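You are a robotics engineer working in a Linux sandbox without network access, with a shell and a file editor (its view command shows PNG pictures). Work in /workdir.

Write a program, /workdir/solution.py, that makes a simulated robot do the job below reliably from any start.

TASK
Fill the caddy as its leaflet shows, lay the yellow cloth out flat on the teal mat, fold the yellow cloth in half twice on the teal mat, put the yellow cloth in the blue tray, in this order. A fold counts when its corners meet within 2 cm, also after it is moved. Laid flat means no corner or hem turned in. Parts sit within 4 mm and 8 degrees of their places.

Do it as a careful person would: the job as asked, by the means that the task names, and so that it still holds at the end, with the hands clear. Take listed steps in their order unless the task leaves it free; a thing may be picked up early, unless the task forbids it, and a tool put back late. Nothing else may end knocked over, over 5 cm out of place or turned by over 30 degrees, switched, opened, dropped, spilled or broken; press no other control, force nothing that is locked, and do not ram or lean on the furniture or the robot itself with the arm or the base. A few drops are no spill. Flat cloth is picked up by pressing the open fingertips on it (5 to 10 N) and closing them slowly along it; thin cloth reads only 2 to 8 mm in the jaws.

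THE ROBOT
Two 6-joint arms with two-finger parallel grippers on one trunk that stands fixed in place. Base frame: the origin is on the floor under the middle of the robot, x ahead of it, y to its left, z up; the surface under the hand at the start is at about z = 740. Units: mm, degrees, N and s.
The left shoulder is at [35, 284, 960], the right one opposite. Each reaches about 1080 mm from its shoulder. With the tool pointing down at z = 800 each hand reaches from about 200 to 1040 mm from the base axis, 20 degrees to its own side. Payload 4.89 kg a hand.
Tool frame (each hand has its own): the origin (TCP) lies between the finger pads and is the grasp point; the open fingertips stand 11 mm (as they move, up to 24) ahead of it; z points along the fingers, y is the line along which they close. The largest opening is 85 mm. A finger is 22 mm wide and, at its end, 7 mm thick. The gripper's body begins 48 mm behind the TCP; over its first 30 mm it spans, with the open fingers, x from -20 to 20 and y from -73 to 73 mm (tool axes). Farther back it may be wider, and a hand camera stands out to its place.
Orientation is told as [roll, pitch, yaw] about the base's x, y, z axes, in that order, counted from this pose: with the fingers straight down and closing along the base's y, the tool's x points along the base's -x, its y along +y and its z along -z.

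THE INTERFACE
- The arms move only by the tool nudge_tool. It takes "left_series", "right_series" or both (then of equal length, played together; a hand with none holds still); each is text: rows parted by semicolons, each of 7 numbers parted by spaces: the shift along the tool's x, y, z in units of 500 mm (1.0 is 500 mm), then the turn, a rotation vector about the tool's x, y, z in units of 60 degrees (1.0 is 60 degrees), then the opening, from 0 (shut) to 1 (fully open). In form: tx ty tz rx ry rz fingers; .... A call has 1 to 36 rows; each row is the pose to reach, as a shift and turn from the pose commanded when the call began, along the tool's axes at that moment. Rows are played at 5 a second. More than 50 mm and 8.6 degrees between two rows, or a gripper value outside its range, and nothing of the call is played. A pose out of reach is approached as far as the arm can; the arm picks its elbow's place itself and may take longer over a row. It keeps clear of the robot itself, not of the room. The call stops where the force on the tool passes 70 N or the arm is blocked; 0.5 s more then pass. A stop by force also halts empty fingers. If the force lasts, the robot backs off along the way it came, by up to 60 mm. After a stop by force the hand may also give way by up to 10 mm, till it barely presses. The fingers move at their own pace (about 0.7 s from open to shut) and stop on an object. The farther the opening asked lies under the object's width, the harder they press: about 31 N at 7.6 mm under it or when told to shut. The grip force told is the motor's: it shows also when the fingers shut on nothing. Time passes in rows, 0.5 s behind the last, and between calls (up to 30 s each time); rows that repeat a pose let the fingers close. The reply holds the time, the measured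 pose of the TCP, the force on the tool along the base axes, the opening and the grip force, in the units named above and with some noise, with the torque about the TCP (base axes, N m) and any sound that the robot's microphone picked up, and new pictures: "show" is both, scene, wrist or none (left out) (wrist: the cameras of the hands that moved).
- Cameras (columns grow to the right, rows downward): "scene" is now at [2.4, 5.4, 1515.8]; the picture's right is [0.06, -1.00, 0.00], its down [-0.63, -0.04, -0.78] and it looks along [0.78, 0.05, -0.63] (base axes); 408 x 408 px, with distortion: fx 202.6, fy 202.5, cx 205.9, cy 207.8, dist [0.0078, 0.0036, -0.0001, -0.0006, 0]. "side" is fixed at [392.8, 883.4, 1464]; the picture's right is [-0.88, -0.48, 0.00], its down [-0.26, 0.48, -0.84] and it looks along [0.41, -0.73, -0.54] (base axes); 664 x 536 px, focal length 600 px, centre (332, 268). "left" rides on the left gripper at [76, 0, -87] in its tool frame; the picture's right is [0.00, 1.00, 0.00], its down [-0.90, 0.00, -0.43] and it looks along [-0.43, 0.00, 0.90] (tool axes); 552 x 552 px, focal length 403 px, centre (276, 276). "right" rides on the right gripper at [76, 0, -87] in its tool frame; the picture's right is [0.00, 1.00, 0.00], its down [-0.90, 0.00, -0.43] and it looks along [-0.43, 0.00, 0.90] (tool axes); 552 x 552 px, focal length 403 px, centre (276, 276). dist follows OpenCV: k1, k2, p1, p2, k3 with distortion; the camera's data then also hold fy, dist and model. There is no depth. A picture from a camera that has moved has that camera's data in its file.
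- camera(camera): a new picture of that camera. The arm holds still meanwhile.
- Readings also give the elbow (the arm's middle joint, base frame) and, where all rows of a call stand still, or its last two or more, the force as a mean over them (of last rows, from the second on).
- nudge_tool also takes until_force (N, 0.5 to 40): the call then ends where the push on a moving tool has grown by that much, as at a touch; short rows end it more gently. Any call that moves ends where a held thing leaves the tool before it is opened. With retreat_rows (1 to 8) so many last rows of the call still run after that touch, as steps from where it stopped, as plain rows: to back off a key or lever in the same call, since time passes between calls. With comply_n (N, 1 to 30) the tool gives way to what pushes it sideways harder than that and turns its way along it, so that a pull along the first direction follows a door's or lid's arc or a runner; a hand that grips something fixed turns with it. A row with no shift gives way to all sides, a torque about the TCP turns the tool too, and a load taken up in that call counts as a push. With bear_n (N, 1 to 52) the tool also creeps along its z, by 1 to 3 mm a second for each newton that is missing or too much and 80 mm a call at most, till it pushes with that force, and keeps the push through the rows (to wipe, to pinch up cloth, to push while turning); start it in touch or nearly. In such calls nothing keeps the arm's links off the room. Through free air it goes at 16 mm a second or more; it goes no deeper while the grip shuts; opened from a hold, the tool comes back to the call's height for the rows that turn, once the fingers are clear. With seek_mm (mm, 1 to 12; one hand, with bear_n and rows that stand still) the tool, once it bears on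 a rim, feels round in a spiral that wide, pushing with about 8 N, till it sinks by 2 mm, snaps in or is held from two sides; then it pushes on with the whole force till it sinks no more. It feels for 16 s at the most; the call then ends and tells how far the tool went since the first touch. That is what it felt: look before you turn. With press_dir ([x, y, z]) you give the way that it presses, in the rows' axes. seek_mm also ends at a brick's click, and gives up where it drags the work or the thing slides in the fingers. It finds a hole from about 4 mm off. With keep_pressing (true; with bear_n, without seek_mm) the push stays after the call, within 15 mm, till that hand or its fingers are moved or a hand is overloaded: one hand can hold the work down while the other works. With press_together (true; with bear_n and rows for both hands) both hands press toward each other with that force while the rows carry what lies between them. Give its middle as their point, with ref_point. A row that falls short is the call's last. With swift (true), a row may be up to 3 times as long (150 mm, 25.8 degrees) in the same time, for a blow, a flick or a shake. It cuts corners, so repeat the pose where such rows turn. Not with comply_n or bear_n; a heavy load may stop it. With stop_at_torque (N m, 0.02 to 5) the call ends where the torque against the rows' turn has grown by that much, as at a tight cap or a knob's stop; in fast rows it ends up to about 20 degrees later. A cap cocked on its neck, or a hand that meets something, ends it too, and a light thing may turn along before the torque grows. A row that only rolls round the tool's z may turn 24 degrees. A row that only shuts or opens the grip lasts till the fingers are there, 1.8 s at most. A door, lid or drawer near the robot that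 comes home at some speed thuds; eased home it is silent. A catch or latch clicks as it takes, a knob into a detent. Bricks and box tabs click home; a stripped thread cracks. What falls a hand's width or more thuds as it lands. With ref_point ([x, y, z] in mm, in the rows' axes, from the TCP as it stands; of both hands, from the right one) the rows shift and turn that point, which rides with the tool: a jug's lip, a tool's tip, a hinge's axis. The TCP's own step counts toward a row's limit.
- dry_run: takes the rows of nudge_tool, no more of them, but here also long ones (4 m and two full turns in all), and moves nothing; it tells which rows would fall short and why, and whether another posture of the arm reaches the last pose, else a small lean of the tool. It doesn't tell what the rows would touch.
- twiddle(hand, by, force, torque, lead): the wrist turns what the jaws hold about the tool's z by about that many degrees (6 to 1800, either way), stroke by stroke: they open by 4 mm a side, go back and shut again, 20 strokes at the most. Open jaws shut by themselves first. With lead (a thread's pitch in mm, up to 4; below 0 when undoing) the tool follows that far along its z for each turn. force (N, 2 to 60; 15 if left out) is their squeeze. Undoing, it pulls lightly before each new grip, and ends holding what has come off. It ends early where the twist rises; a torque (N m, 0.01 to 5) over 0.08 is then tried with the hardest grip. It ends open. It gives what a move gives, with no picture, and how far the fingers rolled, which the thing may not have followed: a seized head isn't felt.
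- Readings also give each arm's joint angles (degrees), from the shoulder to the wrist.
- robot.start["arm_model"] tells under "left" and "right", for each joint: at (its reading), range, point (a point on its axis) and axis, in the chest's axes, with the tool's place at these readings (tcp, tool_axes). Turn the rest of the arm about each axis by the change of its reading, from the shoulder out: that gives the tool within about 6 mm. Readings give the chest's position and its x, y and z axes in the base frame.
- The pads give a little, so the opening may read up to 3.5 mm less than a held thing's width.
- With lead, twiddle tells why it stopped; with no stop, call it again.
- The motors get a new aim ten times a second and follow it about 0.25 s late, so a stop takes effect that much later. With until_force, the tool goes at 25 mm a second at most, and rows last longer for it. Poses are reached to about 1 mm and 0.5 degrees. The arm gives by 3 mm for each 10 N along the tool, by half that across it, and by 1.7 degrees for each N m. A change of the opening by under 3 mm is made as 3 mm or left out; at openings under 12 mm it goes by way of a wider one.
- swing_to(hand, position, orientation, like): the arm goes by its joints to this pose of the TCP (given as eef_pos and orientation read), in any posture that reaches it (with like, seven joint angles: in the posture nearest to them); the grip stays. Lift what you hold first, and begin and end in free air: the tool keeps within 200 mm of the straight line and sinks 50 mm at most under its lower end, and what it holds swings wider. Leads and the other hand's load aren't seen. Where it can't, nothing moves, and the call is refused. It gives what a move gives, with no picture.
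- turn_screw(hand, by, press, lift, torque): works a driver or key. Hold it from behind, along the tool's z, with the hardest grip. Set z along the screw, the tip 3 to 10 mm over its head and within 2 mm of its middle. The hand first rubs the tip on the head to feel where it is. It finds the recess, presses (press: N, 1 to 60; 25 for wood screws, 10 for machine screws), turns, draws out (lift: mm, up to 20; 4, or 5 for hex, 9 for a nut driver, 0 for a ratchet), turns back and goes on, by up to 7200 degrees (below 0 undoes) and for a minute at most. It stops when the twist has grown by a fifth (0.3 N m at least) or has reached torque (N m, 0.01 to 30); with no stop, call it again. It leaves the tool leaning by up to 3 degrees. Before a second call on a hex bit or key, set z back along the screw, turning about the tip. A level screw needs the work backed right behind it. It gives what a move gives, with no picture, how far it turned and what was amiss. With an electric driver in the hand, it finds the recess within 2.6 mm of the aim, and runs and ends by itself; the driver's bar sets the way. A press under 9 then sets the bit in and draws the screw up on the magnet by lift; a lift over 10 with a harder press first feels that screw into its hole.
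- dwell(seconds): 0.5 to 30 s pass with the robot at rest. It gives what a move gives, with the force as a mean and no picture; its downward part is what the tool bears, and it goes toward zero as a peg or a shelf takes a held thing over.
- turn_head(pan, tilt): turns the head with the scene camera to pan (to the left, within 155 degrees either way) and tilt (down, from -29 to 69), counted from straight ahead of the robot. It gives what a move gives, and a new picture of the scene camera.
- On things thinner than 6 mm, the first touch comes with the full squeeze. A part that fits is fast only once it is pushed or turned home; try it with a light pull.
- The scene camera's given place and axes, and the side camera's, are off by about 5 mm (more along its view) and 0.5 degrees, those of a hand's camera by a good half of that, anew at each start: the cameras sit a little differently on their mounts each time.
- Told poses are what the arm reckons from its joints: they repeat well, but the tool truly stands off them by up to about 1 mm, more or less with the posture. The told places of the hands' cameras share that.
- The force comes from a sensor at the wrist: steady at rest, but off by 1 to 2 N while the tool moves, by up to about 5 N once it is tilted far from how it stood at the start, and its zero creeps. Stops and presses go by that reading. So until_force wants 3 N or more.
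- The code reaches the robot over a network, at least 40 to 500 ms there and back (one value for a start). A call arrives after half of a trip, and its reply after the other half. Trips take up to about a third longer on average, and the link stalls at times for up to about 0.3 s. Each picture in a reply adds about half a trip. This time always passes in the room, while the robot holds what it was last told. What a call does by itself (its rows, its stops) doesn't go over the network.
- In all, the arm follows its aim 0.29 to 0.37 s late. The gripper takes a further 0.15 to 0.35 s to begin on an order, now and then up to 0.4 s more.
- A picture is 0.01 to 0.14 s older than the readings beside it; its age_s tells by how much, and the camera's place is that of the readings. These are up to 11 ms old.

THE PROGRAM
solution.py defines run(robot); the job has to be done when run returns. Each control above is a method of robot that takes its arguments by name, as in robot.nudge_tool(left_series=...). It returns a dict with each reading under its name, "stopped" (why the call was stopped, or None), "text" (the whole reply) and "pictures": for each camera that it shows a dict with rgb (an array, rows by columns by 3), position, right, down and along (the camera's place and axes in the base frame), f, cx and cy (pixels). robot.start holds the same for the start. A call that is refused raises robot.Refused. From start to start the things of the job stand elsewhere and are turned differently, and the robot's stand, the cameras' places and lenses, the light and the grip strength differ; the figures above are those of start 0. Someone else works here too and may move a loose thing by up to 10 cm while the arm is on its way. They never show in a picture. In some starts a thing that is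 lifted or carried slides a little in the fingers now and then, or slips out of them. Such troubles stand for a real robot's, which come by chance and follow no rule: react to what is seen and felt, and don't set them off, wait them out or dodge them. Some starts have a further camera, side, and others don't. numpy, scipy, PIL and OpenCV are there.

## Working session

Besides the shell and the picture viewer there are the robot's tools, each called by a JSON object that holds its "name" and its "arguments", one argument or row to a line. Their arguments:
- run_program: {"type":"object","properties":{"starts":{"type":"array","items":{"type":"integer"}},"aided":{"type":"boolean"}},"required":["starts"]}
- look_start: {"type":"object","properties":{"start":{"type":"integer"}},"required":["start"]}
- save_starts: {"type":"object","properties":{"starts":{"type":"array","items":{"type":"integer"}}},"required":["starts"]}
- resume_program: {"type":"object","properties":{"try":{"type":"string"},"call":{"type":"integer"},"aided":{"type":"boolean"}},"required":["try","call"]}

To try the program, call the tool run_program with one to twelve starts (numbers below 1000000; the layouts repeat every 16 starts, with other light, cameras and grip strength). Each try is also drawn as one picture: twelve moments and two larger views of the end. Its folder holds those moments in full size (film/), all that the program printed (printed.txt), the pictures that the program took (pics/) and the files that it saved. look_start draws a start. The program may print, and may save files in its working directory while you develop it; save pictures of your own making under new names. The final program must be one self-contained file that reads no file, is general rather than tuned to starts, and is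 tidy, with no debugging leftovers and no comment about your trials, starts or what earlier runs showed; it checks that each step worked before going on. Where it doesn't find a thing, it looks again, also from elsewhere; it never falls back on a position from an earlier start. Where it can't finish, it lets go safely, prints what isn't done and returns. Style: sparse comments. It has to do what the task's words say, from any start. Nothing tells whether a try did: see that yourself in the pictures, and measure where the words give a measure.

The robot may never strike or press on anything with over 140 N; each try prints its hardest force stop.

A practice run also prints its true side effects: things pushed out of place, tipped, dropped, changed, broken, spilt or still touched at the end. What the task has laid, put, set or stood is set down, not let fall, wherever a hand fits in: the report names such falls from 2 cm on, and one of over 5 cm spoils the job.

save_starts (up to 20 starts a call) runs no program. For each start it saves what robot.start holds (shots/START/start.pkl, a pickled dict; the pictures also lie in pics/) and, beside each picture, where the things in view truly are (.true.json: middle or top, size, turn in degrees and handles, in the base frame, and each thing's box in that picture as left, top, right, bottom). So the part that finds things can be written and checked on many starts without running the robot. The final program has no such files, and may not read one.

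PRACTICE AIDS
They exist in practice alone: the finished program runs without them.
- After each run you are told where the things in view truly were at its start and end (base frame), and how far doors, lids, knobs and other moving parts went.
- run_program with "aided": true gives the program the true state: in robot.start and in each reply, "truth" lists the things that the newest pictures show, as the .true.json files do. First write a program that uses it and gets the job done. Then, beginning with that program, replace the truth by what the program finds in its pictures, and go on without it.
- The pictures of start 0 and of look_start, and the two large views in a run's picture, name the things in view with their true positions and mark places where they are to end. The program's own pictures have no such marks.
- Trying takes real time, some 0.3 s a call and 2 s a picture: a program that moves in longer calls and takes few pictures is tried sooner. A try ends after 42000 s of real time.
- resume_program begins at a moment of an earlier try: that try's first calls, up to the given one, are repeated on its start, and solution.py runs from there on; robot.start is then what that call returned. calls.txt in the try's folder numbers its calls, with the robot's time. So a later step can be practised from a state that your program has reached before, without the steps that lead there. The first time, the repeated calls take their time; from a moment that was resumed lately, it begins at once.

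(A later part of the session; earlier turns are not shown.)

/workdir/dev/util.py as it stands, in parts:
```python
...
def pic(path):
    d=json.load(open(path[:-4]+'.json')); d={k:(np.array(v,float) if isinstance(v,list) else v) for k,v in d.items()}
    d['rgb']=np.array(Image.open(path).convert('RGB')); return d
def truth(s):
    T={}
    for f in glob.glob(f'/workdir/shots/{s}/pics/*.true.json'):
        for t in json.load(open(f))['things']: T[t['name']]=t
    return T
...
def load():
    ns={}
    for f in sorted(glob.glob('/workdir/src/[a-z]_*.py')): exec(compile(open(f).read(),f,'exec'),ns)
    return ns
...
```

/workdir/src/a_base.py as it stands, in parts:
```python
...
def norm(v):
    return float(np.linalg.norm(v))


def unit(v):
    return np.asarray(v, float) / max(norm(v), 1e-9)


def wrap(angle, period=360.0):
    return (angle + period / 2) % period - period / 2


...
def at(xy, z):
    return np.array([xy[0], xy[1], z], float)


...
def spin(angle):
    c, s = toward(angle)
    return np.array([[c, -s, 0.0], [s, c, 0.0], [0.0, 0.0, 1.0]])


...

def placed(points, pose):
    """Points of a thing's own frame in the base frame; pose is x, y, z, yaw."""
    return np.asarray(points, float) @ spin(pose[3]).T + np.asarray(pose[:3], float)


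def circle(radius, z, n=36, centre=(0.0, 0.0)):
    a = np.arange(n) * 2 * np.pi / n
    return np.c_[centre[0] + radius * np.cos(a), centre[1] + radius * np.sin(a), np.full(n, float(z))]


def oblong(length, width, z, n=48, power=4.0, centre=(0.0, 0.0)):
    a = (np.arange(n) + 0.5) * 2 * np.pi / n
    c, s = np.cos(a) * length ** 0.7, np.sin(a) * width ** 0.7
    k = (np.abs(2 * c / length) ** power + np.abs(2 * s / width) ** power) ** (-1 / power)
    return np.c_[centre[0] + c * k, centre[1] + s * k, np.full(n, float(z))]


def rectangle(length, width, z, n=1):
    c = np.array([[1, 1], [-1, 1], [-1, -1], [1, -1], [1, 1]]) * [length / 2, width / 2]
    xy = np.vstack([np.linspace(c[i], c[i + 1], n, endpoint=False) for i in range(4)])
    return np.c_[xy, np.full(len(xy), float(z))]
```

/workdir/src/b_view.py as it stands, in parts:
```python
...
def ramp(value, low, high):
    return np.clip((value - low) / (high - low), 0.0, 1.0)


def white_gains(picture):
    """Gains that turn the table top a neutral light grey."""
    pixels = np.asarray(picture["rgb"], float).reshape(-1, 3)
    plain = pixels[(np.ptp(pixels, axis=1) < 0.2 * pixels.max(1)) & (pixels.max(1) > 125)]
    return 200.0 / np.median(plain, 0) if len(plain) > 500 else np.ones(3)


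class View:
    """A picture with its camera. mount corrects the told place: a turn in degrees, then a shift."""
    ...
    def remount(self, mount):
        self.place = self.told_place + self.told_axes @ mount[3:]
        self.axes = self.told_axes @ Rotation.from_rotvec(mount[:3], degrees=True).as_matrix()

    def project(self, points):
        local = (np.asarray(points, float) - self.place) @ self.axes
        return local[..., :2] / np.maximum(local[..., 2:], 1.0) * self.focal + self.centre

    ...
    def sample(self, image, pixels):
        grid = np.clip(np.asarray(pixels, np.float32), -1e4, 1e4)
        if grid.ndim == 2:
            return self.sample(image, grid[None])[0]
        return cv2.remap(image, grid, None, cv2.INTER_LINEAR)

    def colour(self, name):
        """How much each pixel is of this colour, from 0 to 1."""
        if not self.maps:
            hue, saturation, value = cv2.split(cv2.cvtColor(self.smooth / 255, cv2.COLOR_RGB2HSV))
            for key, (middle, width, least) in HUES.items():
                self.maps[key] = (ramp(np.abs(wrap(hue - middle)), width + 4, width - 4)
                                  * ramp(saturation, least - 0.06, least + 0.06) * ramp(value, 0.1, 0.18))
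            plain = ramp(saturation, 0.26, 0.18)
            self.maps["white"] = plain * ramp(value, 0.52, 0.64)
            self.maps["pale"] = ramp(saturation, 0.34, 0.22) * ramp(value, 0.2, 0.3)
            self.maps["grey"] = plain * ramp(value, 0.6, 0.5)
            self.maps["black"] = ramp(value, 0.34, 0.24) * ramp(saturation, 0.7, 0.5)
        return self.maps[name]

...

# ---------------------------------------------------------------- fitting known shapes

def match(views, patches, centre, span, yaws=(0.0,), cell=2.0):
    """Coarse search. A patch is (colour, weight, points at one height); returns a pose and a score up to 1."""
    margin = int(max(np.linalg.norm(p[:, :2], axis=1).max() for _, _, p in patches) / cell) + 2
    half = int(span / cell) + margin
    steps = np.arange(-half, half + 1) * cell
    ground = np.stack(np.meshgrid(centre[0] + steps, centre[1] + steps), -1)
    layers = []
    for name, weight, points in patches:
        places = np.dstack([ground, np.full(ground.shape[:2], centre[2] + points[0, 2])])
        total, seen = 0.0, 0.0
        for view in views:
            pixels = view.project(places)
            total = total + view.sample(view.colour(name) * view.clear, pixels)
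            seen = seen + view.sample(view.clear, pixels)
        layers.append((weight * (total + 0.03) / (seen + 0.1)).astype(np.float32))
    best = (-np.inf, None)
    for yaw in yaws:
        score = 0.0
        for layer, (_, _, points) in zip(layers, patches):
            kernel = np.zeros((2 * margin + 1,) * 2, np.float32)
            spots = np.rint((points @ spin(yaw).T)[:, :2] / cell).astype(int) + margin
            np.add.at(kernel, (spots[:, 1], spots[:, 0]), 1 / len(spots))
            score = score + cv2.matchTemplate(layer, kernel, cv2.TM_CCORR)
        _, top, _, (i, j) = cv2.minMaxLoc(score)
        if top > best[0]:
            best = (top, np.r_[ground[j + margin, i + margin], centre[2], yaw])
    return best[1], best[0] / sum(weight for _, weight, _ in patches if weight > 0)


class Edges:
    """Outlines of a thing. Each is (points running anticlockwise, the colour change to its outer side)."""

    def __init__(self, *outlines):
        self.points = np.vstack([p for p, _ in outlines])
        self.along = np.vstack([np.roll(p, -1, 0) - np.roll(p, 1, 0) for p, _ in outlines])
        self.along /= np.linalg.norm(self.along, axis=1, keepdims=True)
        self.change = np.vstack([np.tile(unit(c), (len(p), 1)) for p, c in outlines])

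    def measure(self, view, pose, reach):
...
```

View /workdir/out/m.png

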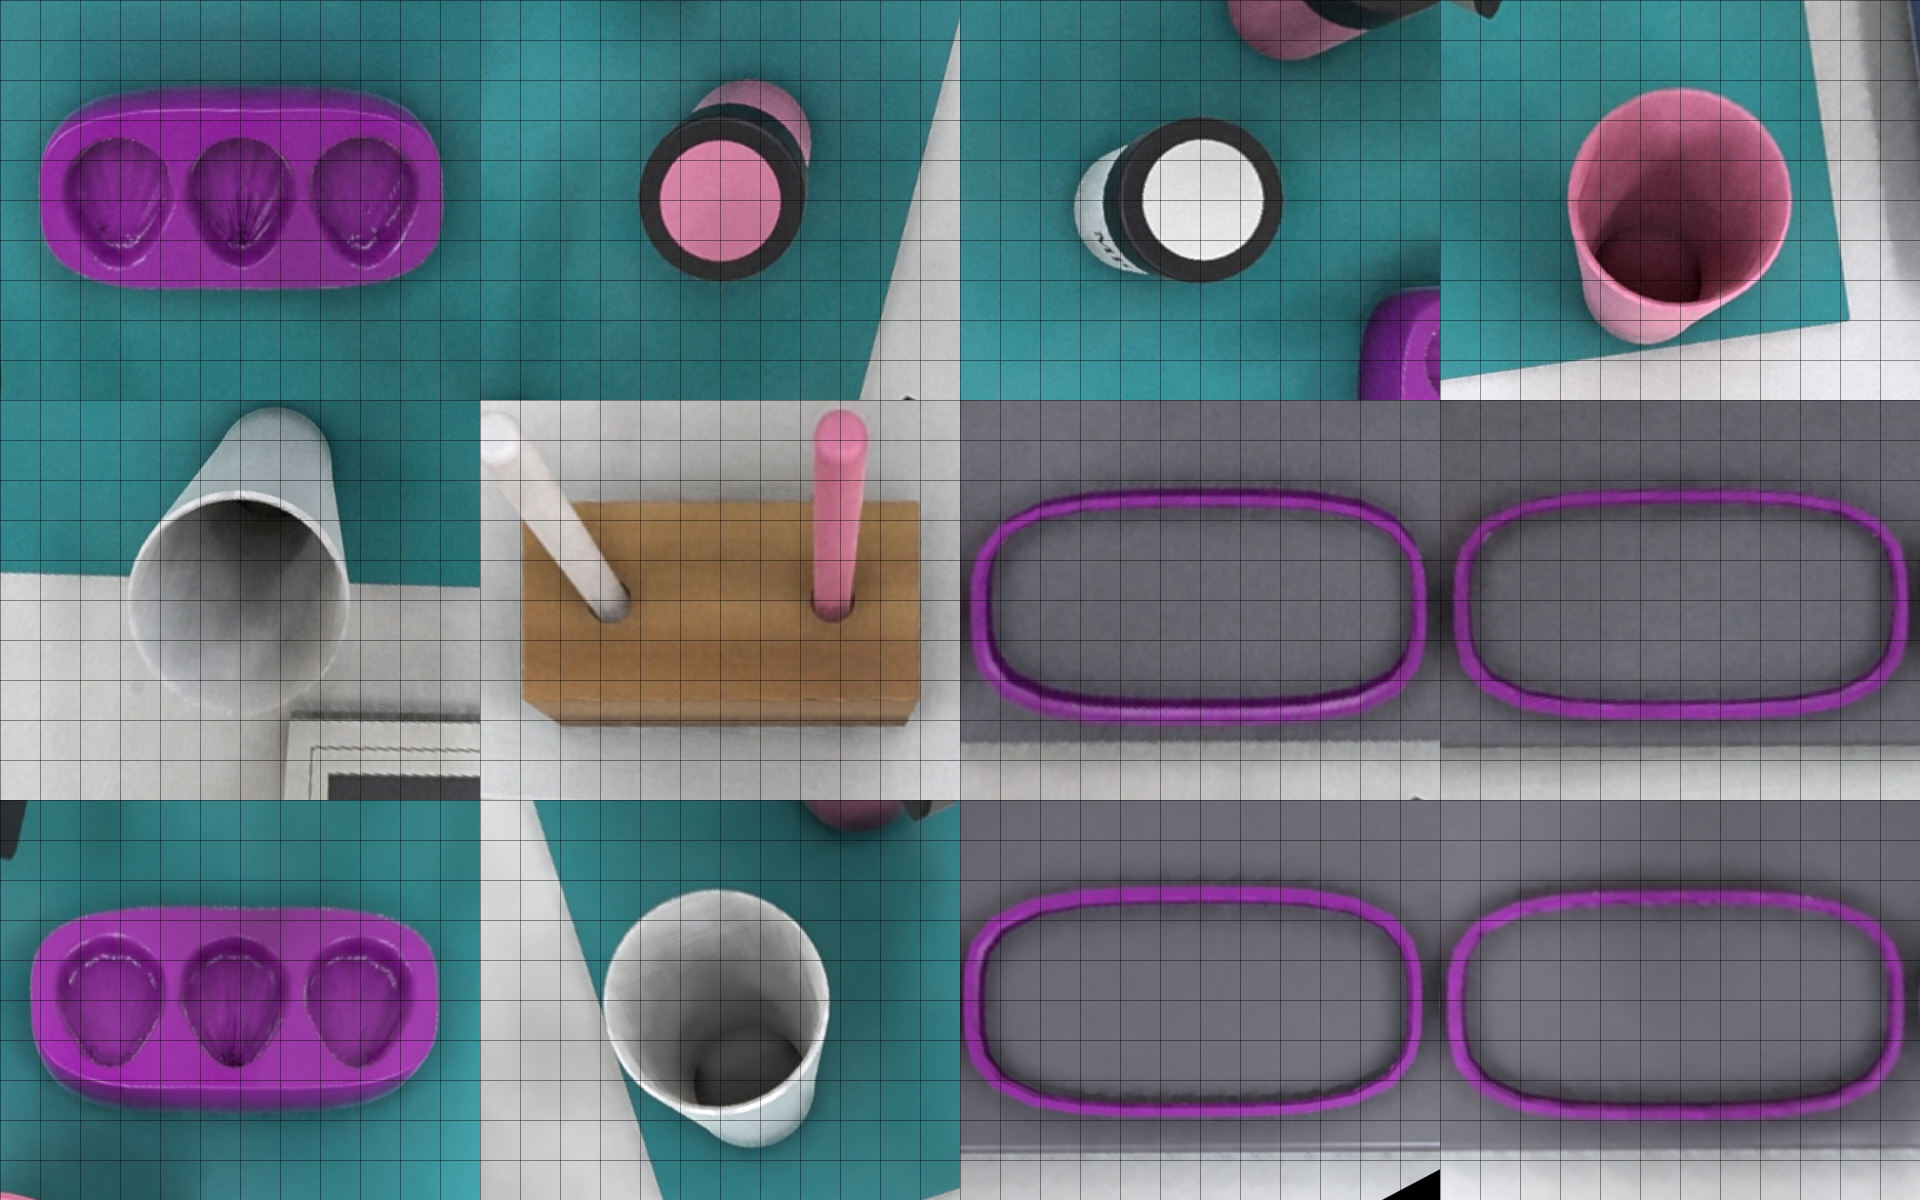

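```bash
cd /workdir; python3 - <<'E'
s=open('/workdir/src/a_base.py').read()
a=s.index('def placed(');b=s.index('def circle(')
s=s[:a]+'''def stand(xy, z, yaw=0.0):
    """Where a thing is: the middle of its foot, its yaw, and its tilt about the base's x and y."""
    return np.array([xy[0], xy[1], z, yaw, 0.0, 0.0], float)


def placed(points, where):
    axes = Rotation.from_rotvec([where[4], where[5], 0.0], degrees=True).as_matrix() @ spin(where[3])
    return np.asarray(points, float) @ axes.T + where[:3]


def own_axes(points, where):
    return (np.asarray(points, float)[..., :2] - where[:2]) @ spin(where[3])[:2, :2]


'''+s[b:]
s=s[:s.index('def rectangle(')]+'''def rectangle(length, width, z, n=1, margin=0.0):
    corners = np.array([[1, 1], [-1, 1], [-1, -1], [1, -1], [1, 1]]) * [length / 2, width / 2]
    shares = np.linspace(margin, 1 - margin, n, endpoint=margin > 0)[:, None]
    xy = np.vstack([a + shares * (b - a) for a, b in zip(corners, corners[1:])])
    return np.c_[xy, np.full(len(xy), float(z))]


def disc(inner, outer, z):
    return np.vstack([circle(r, z, int(2 * r) + 4) for r in np.linspace(inner, outer, int((outer - inner) / 3) + 2)])


def sheet_of(length, width, z, n=14):
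    x, y = np.meshgrid(np.linspace(-0.5, 0.5, n) * length, np.linspace(-0.5, 0.5, n) * width)
    return np.c_[x.ravel(), y.ravel(), np.full(n * n, float(z))]

'''
open('/workdir/src/a_base.py','w').write(s)
s=open('/workdir/src/b_view.py').read()
s=s.replace('''            self.maps["black"] = ramp(value, 0.34, 0.24) * ramp(saturation, 0.7, 0.5)
''','''            self.maps["shade"] = self.maps["pale"] * ramp(value, 0.72, 0.55)
            self.maps["black"] = ramp(value, 0.36, 0.27) * ramp(saturation, 0.6, 0.4)
            slope = np.hypot(*np.gradient(cv2.GaussianBlur(self.smooth[..., :2].mean(2), (0, 0), 0.8)))
            self.maps["edge"] = ramp(cv2.dilate(slope, np.ones((3, 3))), 1.5, 6.0)
''')
s=s[:s.index('# ---------------------------------------------------------------- fitting known shapes')]+'''# ---------------------------------------------------------------- fitting known shapes

X, Y, Z, YAW, TILT_X, TILT_Y = np.eye(6)


def outline(points, change, foot=None):
    """An edge, anticlockwise from above, with the colour change to its outer side and the foot of its wall."""
    along = np.roll(points, -1, 0) - np.roll(points, 1, 0)
    along /= np.linalg.norm(along, axis=1, keepdims=True)
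    return np.hstack([points, points if foot is None else foot, along, np.tile(unit(change), (len(points), 1))])


class Shape:
    """A thing's looks: patches (colour, weight, points at one height) to find it by, outlines to measure it by."""

    def __init__(self, patches, outlines, period=None, cell=2.0):
        self.patches, self.cell = patches, cell
        self.top, self.foot, self.along, self.change = np.hsplit(np.vstack(outlines), 4)
        self.yaws = np.arange(0.0, period, 5.0) if period else [0.0]
        self.free = [X, Y, YAW] if period else [X, Y]

    def candidates(self, views, centre, span, allowed=None, count=3):
        """The places where the patches match best, each with a score of up to 1."""
        cell = self.cell
        margin = int(max(np.linalg.norm(p[:, :2], axis=1).max() for _, _, p in self.patches) / cell) + 2
        steps = np.arange(-int(span / cell) - margin, int(span / cell) + margin + 1) * cell
        ground = np.stack(np.meshgrid(centre[0] + steps, centre[1] + steps), -1)
        layers = []
        for name, weight, points in self.patches:
            places = np.dstack([ground, np.full(ground.shape[:2], centre[2] + points[0, 2])])
            pixels = [view.project(places) for view in views]
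            total = sum(v.sample(v.colour(name) * v.clear, p) for v, p in zip(views, pixels))
            seen = sum(v.sample(v.clear, p) for v, p in zip(views, pixels))
            layers.append((weight * (total + 0.003) / (seen + 0.01)).astype(np.float32))
        ground = ground[margin:-margin, margin:-margin]
        best, best_yaw = np.full(ground.shape[:2], -9.0), np.zeros(ground.shape[:2])
        for yaw in self.yaws:
            score = 0.0
            for layer, (_, _, points) in zip(layers, self.patches):
                kernel = np.zeros((2 * margin + 1,) * 2, np.float32)
                spots = np.rint((points @ spin(yaw).T)[:, :2] / cell).astype(int) + margin
                np.add.at(kernel, (spots[:, 1], spots[:, 0]), 1 / len(spots))
                score = score + cv2.matchTemplate(layer, kernel, cv2.TM_CCORR)
            best_yaw[score > best] = yaw
            best = np.maximum(best, score)
        if allowed is not None:
            best[~allowed(ground)] = -9.0
        for _ in range(count):
            k = np.unravel_index(np.argmax(best), best.shape)
            yield stand(ground[k], centre[2], best_yaw[k]), best[k] / sum(w for _, w, _ in self.patches if w > 0)
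            best[np.linalg.norm(ground - ground[k], axis=2) < 6 * cell] = -9.0

    def measure(self, view, where, reach):
        """Finds each outline point's edge in the picture, at most reach pixels from where it is expected."""
        top = view.project(placed(self.top, where))
        along = view.project(placed(self.top + self.along, where)) - top
        normals = along[:, ::-1] * [-1, 1] / np.maximum(np.linalg.norm(along, axis=1, keepdims=True), 1e-6)
        wall_seen = ((view.project(placed(self.foot, where)) - top) * normals).sum(1) > 0
        points = np.where(wall_seen[:, None], self.foot, self.top)
        pixels = view.project(placed(points, where))
        steps = np.arange(-reach - 1, reach + 1.1, 0.5)
        lines = pixels[:, None] + steps[:, None] * normals[:, None]
        colours = view.sample(view.smooth, lines)
        rise = colours[:, 2:] - colours[:, :-2]
        slope = np.where(self.change.any(1)[:, None], np.einsum("nkc,nc->nk", rise, self.change),
                         np.linalg.norm(rise, axis=2))
        peaks = (slope[:, 1:-1] >= slope[:, :-2]) & (slope[:, 1:-1] > slope[:, 2:])
        k = np.argmax(slope[:, 1:-1] * peaks * (1 - 0.5 * (steps[2:-2] / reach) ** 2), 1) + 1
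        n = np.arange(len(k))
        before, peak, after = slope[n, k - 1], slope[n, k], slope[n, k + 1]
        offset = steps[k + 1] + 0.25 * np.clip((before - after) / np.minimum(before - 2 * peak + after, -1e-6), -1, 1)
        seen = view.sample(view.clear, lines).min(1) > 0.9
        weights = seen * peaks[n, k - 1] * ramp(peak, 3.0, 25.0)
        return points, pixels + offset[:, None] * normals, normals, weights, seen, offset

    @staticmethod
    def errors(view, where, measured):
        points, spots, normals, weights = measured[:4]
        return ((view.project(placed(points, where)) - spots) * normals).sum(1) * np.sqrt(weights)

    def support(self, view, where):
        """The share of the outline in sight that lies on a clear edge, and the share that is in sight."""
        weights, seen, offset = self.measure(view, where, 3)[3:]
        return float(((np.abs(offset) < 1.5) & (weights > 0.1)).sum() / max(seen.sum(), 1)), float(seen.mean())

    def fit(self, views, where, free=None, reaches=(9, 5, 3, 2)):
        free = np.array(self.free if free is None else free)
        for reach in reaches:
            measured = [self.measure(view, where, reach) for view in views]

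            def errors(step):
                return np.concatenate([self.errors(v, where + step @ free, m) for v, m in zip(views, measured)]
                                      + [0.05 * step])

            where = where + least_squares(errors, np.zeros(len(free)), loss="cauchy", f_scale=reach / 4).x @ free
        return where

    def calibrate(self, views, where, height_doubt):
        """How a hand's camera sits on its mount, from several views of this thing; also where the thing is."""
        doubt = np.array([0.4, 0.4, 0.4, 3.0, 3.0, 3.0, height_doubt])
        measured = [self.measure(v, self.fit([v], where, [X, Y, Z, YAW], (14, 9, 5, 3)), 3) for v in views]

        def errors(x):
            for view in views:
                view.remount(x[:6])
            own = [self.errors(view, stand(x[6:8], x[8], x[9]), m) for view, m in zip(views, measured)]
            return np.concatenate(own + [2.0 * np.r_[x[:6], x[8] - where[2]] / doubt])

        x = least_squares(errors, np.r_[np.zeros(6), where[:4]], loss="soft_l1", f_scale=1.5).x
        errors(x)
        return x[:6], stand(x[6:8], x[8], x[9])


# ---------------------------------------------------------------- the things of the job

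DARKER, LIGHTER, ANY = (-1, -1, -1), (1, 1, 1), (0, 0, 0)
MAT_SIDE, MAT_HEIGHT, TRAY_SIDE, TRAY_FLOOR, TRAY_RIM, CADDY_FLOOR = 380.0, 2.0, 220.0, 4.0, 22.0, 8.0
SIDES = {"pink": -1, "white": 1}
RINGS = {"pot": (86.0, -47.0, 20.5, 24.9, 21.0), "cup": (78.0, 42.0, 23.3, 27.7, 24.0), "rod": (24.0, 50.0, 4.9, 9.3, 44.0)}
MOULD_SEAT = (0.0, -47.0)


def ring_points(colour):
    return np.vstack([circle((inner + outer) / 2, 22, 30, (SIDES[colour] * x, y))
                      for x, y, inner, outer, _ in (RINGS["pot"], RINGS["cup"])])


def well(x):
    a = np.arange(30) * 2 * np.pi / 30
    return np.c_[x + 13.0 * np.cos(a) * (1 + 0.19 * np.sin(a)), 16.0 * np.sin(a) - 0.5, np.full(30, 16.0)]


def pot_shape(colour):
    return Shape([(colour, 1.0, disc(0, 13, 41)), ("black", 1.0, disc(17, 19, 41)), ("black", -1.0, disc(0, 13, 41))],
                 [outline(circle(15.1, 41, 48), DARKER)])


def cup_shape(colour):
    inside = [("pink", 2.0, disc(0, 25, 62)), ("pink", -0.5, disc(32, 35, 62))] if colour == "pink" else [
        ("pale", 1.0, disc(0, 25, 62)), ("shade", 0.5, disc(0, 22, 62)), ("black", -1.0, disc(10, 25, 62)),
        ("shade", -0.3, disc(32, 35, 62))]
    return Shape(inside + [("edge", 1.0, circle(27, 62, 60)), ("edge", -0.4, circle(20, 62, 40))],
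                 [outline(circle(27.8, 62, 64), ANY, circle(22.0, 0.5, 64)),
                  outline(circle(26.2, 62, 64), LIGHTER)])


MAT = Shape([("teal", 1.0, sheet_of(360, 360, 0)), ("teal", 1.0, rectangle(366, 366, 0, 30)),
             ("teal", -1.0, rectangle(396, 396, 0, 30))],
            [outline(rectangle(MAT_SIDE, MAT_SIDE, MAT_HEIGHT, 40, 0.02), (1, 0.3, 0.3))], period=90, cell=5.0)
TRAY = Shape([("blue", 1.0, sheet_of(200, 200, TRAY_RIM)), ("blue", 1.0, rectangle(208, 208, TRAY_RIM, 20)),
              ("blue", -1.0, rectangle(244, 244, TRAY_RIM, 20))],
             [outline(rectangle(TRAY_SIDE, TRAY_SIDE, TRAY_RIM - 1, 20, 0.1), (1, 0.3, -0.8),
                      rectangle(TRAY_SIDE - 2, TRAY_SIDE - 2, 1, 20, 0.1))], period=90, cell=4.0)
CADDY = Shape([("grey", 1.0, rectangle(218, 158, CADDY_FLOOR, 20)), ("grey", 1.0, sheet_of(200, 20, CADDY_FLOOR)),
               ("grey", -1.0, rectangle(250, 190, CADDY_FLOOR, 20)), ("pink", 1.0, ring_points("pink")),
               ("white", 0.5, ring_points("white")), ("purple", 1.0, oblong(109, 53, 14, centre=MOULD_SEAT))],
              [outline(circle(r, z, 36 if r > 10 else 16, (side * x, y)), change) for side in (-1, 1)
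               for x, y, inner, outer, z in RINGS.values() for r, change in ((inner, LIGHTER), (outer, DARKER))],
              period=360, cell=2.5)
BLOCK = Shape([("wood", 1.0, sheet_of(92, 42, 35)), ("wood", -0.7, rectangle(116, 66, 35, 14))],
              [outline(rectangle(100, 50, 35, 20, 0.06), (0, 0.5, 1), rectangle(100, 50, 0, 20, 0.06))], period=180)
MOULD = Shape([("purple", 1.0, sheet_of(90, 36, 16)), ("purple", -0.7, oblong(116, 61, 16))],
              [outline(oblong(100.5, 45.2, 16, 72), (-1, 1, -0.2), oblong(102, 47, 1, 72))], period=180)
WELLS = Shape([], [outline(well(x), (1, 0, 1)) for x in (-31, 0, 31)])

'''
open('/workdir/src/b_view.py','w').write(s)
E
cat > dev/t_det.py <<'E'
import sys,pickle,time; sys.path.insert(0,'/workdir/dev')
from util import *
globals().update(load())
SH={'pouring caddy':CADDY,'rod block':BLOCK,'three-well mould':MOULD,'pink mica pot':pot_shape('pink'),'white mica pot':pot_shape('white'),'pink silicone cup':cup_shape('pink'),'white silicone cup':cup_shape('white')}
for s in range(16):
    d=pickle.load(open(f'shots/{s}/start.pkl','rb'));T=truth(s)
    V=[View(d['pictures'][c],white_gains(d['pictures'][c]),None,85 if c!='scene' else None) for c in('left','right','scene')]
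    o=f'{s:2d}'
    for n,S in (('teal mat',MAT),('blue tray',TRAY)):
        w,sc=next(S.candidates(V,[800,0,740],600)); t=T[n]; o+=f" {n[:4]} {norm(w[:2]-t.get('top',t.get('centre'))[:2]):.0f} {sc:.2f}|"
    for n,S in SH.items():
        t=T[n];c=np.r_[t['centre'][:2],t['foot_top_z'][0]]
        if S.support(V[0],stand(c,c[2],t['yaw']))[1]<.8: o+=' '*23+'|'; continue
        C=list(S.candidates(V[:1],c,150)); w=S.fit(V[:1],C[0][0])
        o+=f" {n[0]+n.split()[-1][:3]} {norm(w[:2]-c[:2]):3.0f} {C[0][1]:.2f} {C[1][1]:.2f} {S.support(V[0],w)[0]:.1f}|"
    print(o)
MT={0:np.array([-0.21,-0.13,-0.29,-1.,0.38,2.13]),6:np.array([0.07,0.3,0.45,0.01,1.65,0.54])}
for s in MT:
    T=truth(s); fs=sorted(glob.glob(f'/workdir/runs/004_start{s}/pics/*_left.png')); g=white_gains(pic(fs[0]))
    for f,n in zip(fs[7:13],['three-well mould','pink mica pot','white mica pot','pink silicone cup','white silicone cup','rod block']):
        v=View(pic(f),g,MT[s],85);t=T[n];S=SH[n];c=np.r_[t['centre'][:2],t['foot_top_z'][0]]
        C=list(S.candidates([v],c,100)); w=S.fit([v],C[0][0]); w2=S.fit([v],w,S.free+[Z])
        print(s,n,np.round(C[0][1],2),(w[:3]-c).round(1),(w2[:3]-c).round(1),np.round(S.support(v,w),2),round(wrap(w[3]-t['yaw']),1) if len(S.free)>2 else '', [round(WELLS.support(v,w+YAW*a)[0],2) for a in(0,180)] if S is MOULD else '')
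E
time python3 dev/t_det.py
```

```text
 0 teal 0 0.72| blue 2 0.92|                       | rblo   4 0.85 0.68 0.9|                       | ppot   3 0.88 0.48 1.0| wpot   3 0.89 0.50 1.0|                       | wcup   3 0.71 0.70 0.8|
 1 teal 0 0.67| blue 4 0.80|                       |                       |                       |                       |                       |                       |                       |
 2 teal 5 0.73| blue 7 0.89|                       | rblo   6 0.85 0.67 0.9|                       |                       | wpot  10 0.84 0.59 1.0| pcup   9 0.88 0.74 0.7|                       |
 3 teal 5 0.70| blue 6 0.83|                       | rblo   2 0.83 0.67 0.8|                       |                       | wpot   3 0.88 0.53 1.0|                       | wcup   4 0.82 0.73 0.8|
 4 teal 0 0.70| blue 10 0.85|                       | rblo   1 0.81 0.67 0.9|                       |                       | wpot   1 0.83 0.58 1.0| pcup   2 0.90 0.73 0.9| wcup   1 0.84 0.76 0.8|
 5 teal 5 0.68| blue 4 0.89|                       | rblo   2 0.88 0.66 0.9|                       |                       |                       |                       |                       |
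 6 teal 0 0.73| blue 7 0.88|                       |                       | tmou   1 0.83 0.70 0.7|                       |                       | pcup   0 0.88 0.72 1.0| wcup   1 0.74 0.72 0.9|
 7 teal 21 0.64| blue 2 0.84|                       |                       |                       |                       | wpot  12 0.82 0.53 1.0| pcup   6 0.88 0.74 0.8| wcup   9 0.68 0.60 0.8|
 8 teal 5 0.64| blue 2 0.85|                       |                       | tmou   5 0.98 0.76 1.0|                       |                       |                       | wcup   5 0.66 0.59 0.8|
 9 teal 0 0.70| blue 5 0.86|                       | rblo   1 0.87 0.65 0.8|                       | ppot   3 0.85 0.53 1.0|                       |                       |                       |
10 teal 0 0.75| blue 7 0.89|                       | rblo   3 0.85 0.63 0.9|                       |                       |                       |                       |                       |
11 teal 5 0.68| blue 6 0.82| pcad   5 0.73 0.51 0.9| rblo   3 0.86 0.65 0.8|                       |                       |                       |                       | wcup   3 0.77 0.70 0.7|
12 teal 0 0.73| blue 6 0.93|                       | rblo   3 0.84 0.66 0.9| tmou   4 0.97 0.78 1.0|                       |                       | pcup   3 0.88 0.75 0.9| wcup   1 0.82 0.74 1.0|
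13 teal 0 0.69| blue 6 0.86|                       | rblo   2 0.87 0.69 0.9|                       | ppot   4 0.90 0.57 1.0| wpot   3 0.92 0.53 1.0|                       |                       |
14 teal 0 0.70| blue 11 0.88|                       | rblo   0 0.82 0.70 1.0|                       |                       |                       | pcup   0 0.86 0.73 0.9|                       |
15 teal 0 0.67| blue 7 0.78|                       | rblo   2 0.86 0.67 1.0|                       |                       | wpot   1 0.90 0.53 1.0|                       | wcup   2 0.81 0.72 0.9|
0 three-well mould 0.97 [-0.4  0.3  0. ] [-0.1  0.2 -0.6] [0.76 1.  ] 0.2 [0.86, 0.32]
0 pink mica pot 0.99 [ 0.1 -0.   0. ] [ 0.3 -0.  -0.4] [1. 1.]  
0 white mica pot 0.97 [ 0.6 -0.1  0. ] [ 0.8 -0.2 -0.3] [1. 1.]  
0 pink silicone cup 0.93 [ 0.2 -0.1  0. ] [ 0.2 -0.1  0. ] [0.99 1.  ]  
0 white silicone cup 0.67 [ 0.9 -0.6  0. ] [ 0.8 -0.5  0.1] [0.73 1.  ]  
0 rod block 0.86 [ 0.2 -0.1  0. ] [ 0.5  0.  -1.4] [0.92 1.  ] -179.9 
6 three-well mould 0.98 [0.2 1.7 0. ] [-0.1  1.6  0.7] [0.85 1.  ] 179.9 [0.38, 0.72]
6 pink mica pot 0.95 [0.3 1.2 0. ] [0.1 1.2 0.6] [1. 1.]  
6 white mica pot 0.95 [1.  1.7 0. ] [0.6 1.9 1. ] [1. 1.]  
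6 pink silicone cup 0.93 [0.4 1.7 0. ] [-0.4  1.9  1.6] [0.86 1.  ]  
6 white silicone cup 0.68 [0.1 1.2 0. ] [-1.   1.   1.8] [0.8 1. ]  
6 rod block 0.83 [-0.2  1.3  0. ] [-0.2  1.3 -0. ] [0.9 1. ] 180.0 
real	0m10.647s
user	0m10.647s
sys	0m0.381s
```

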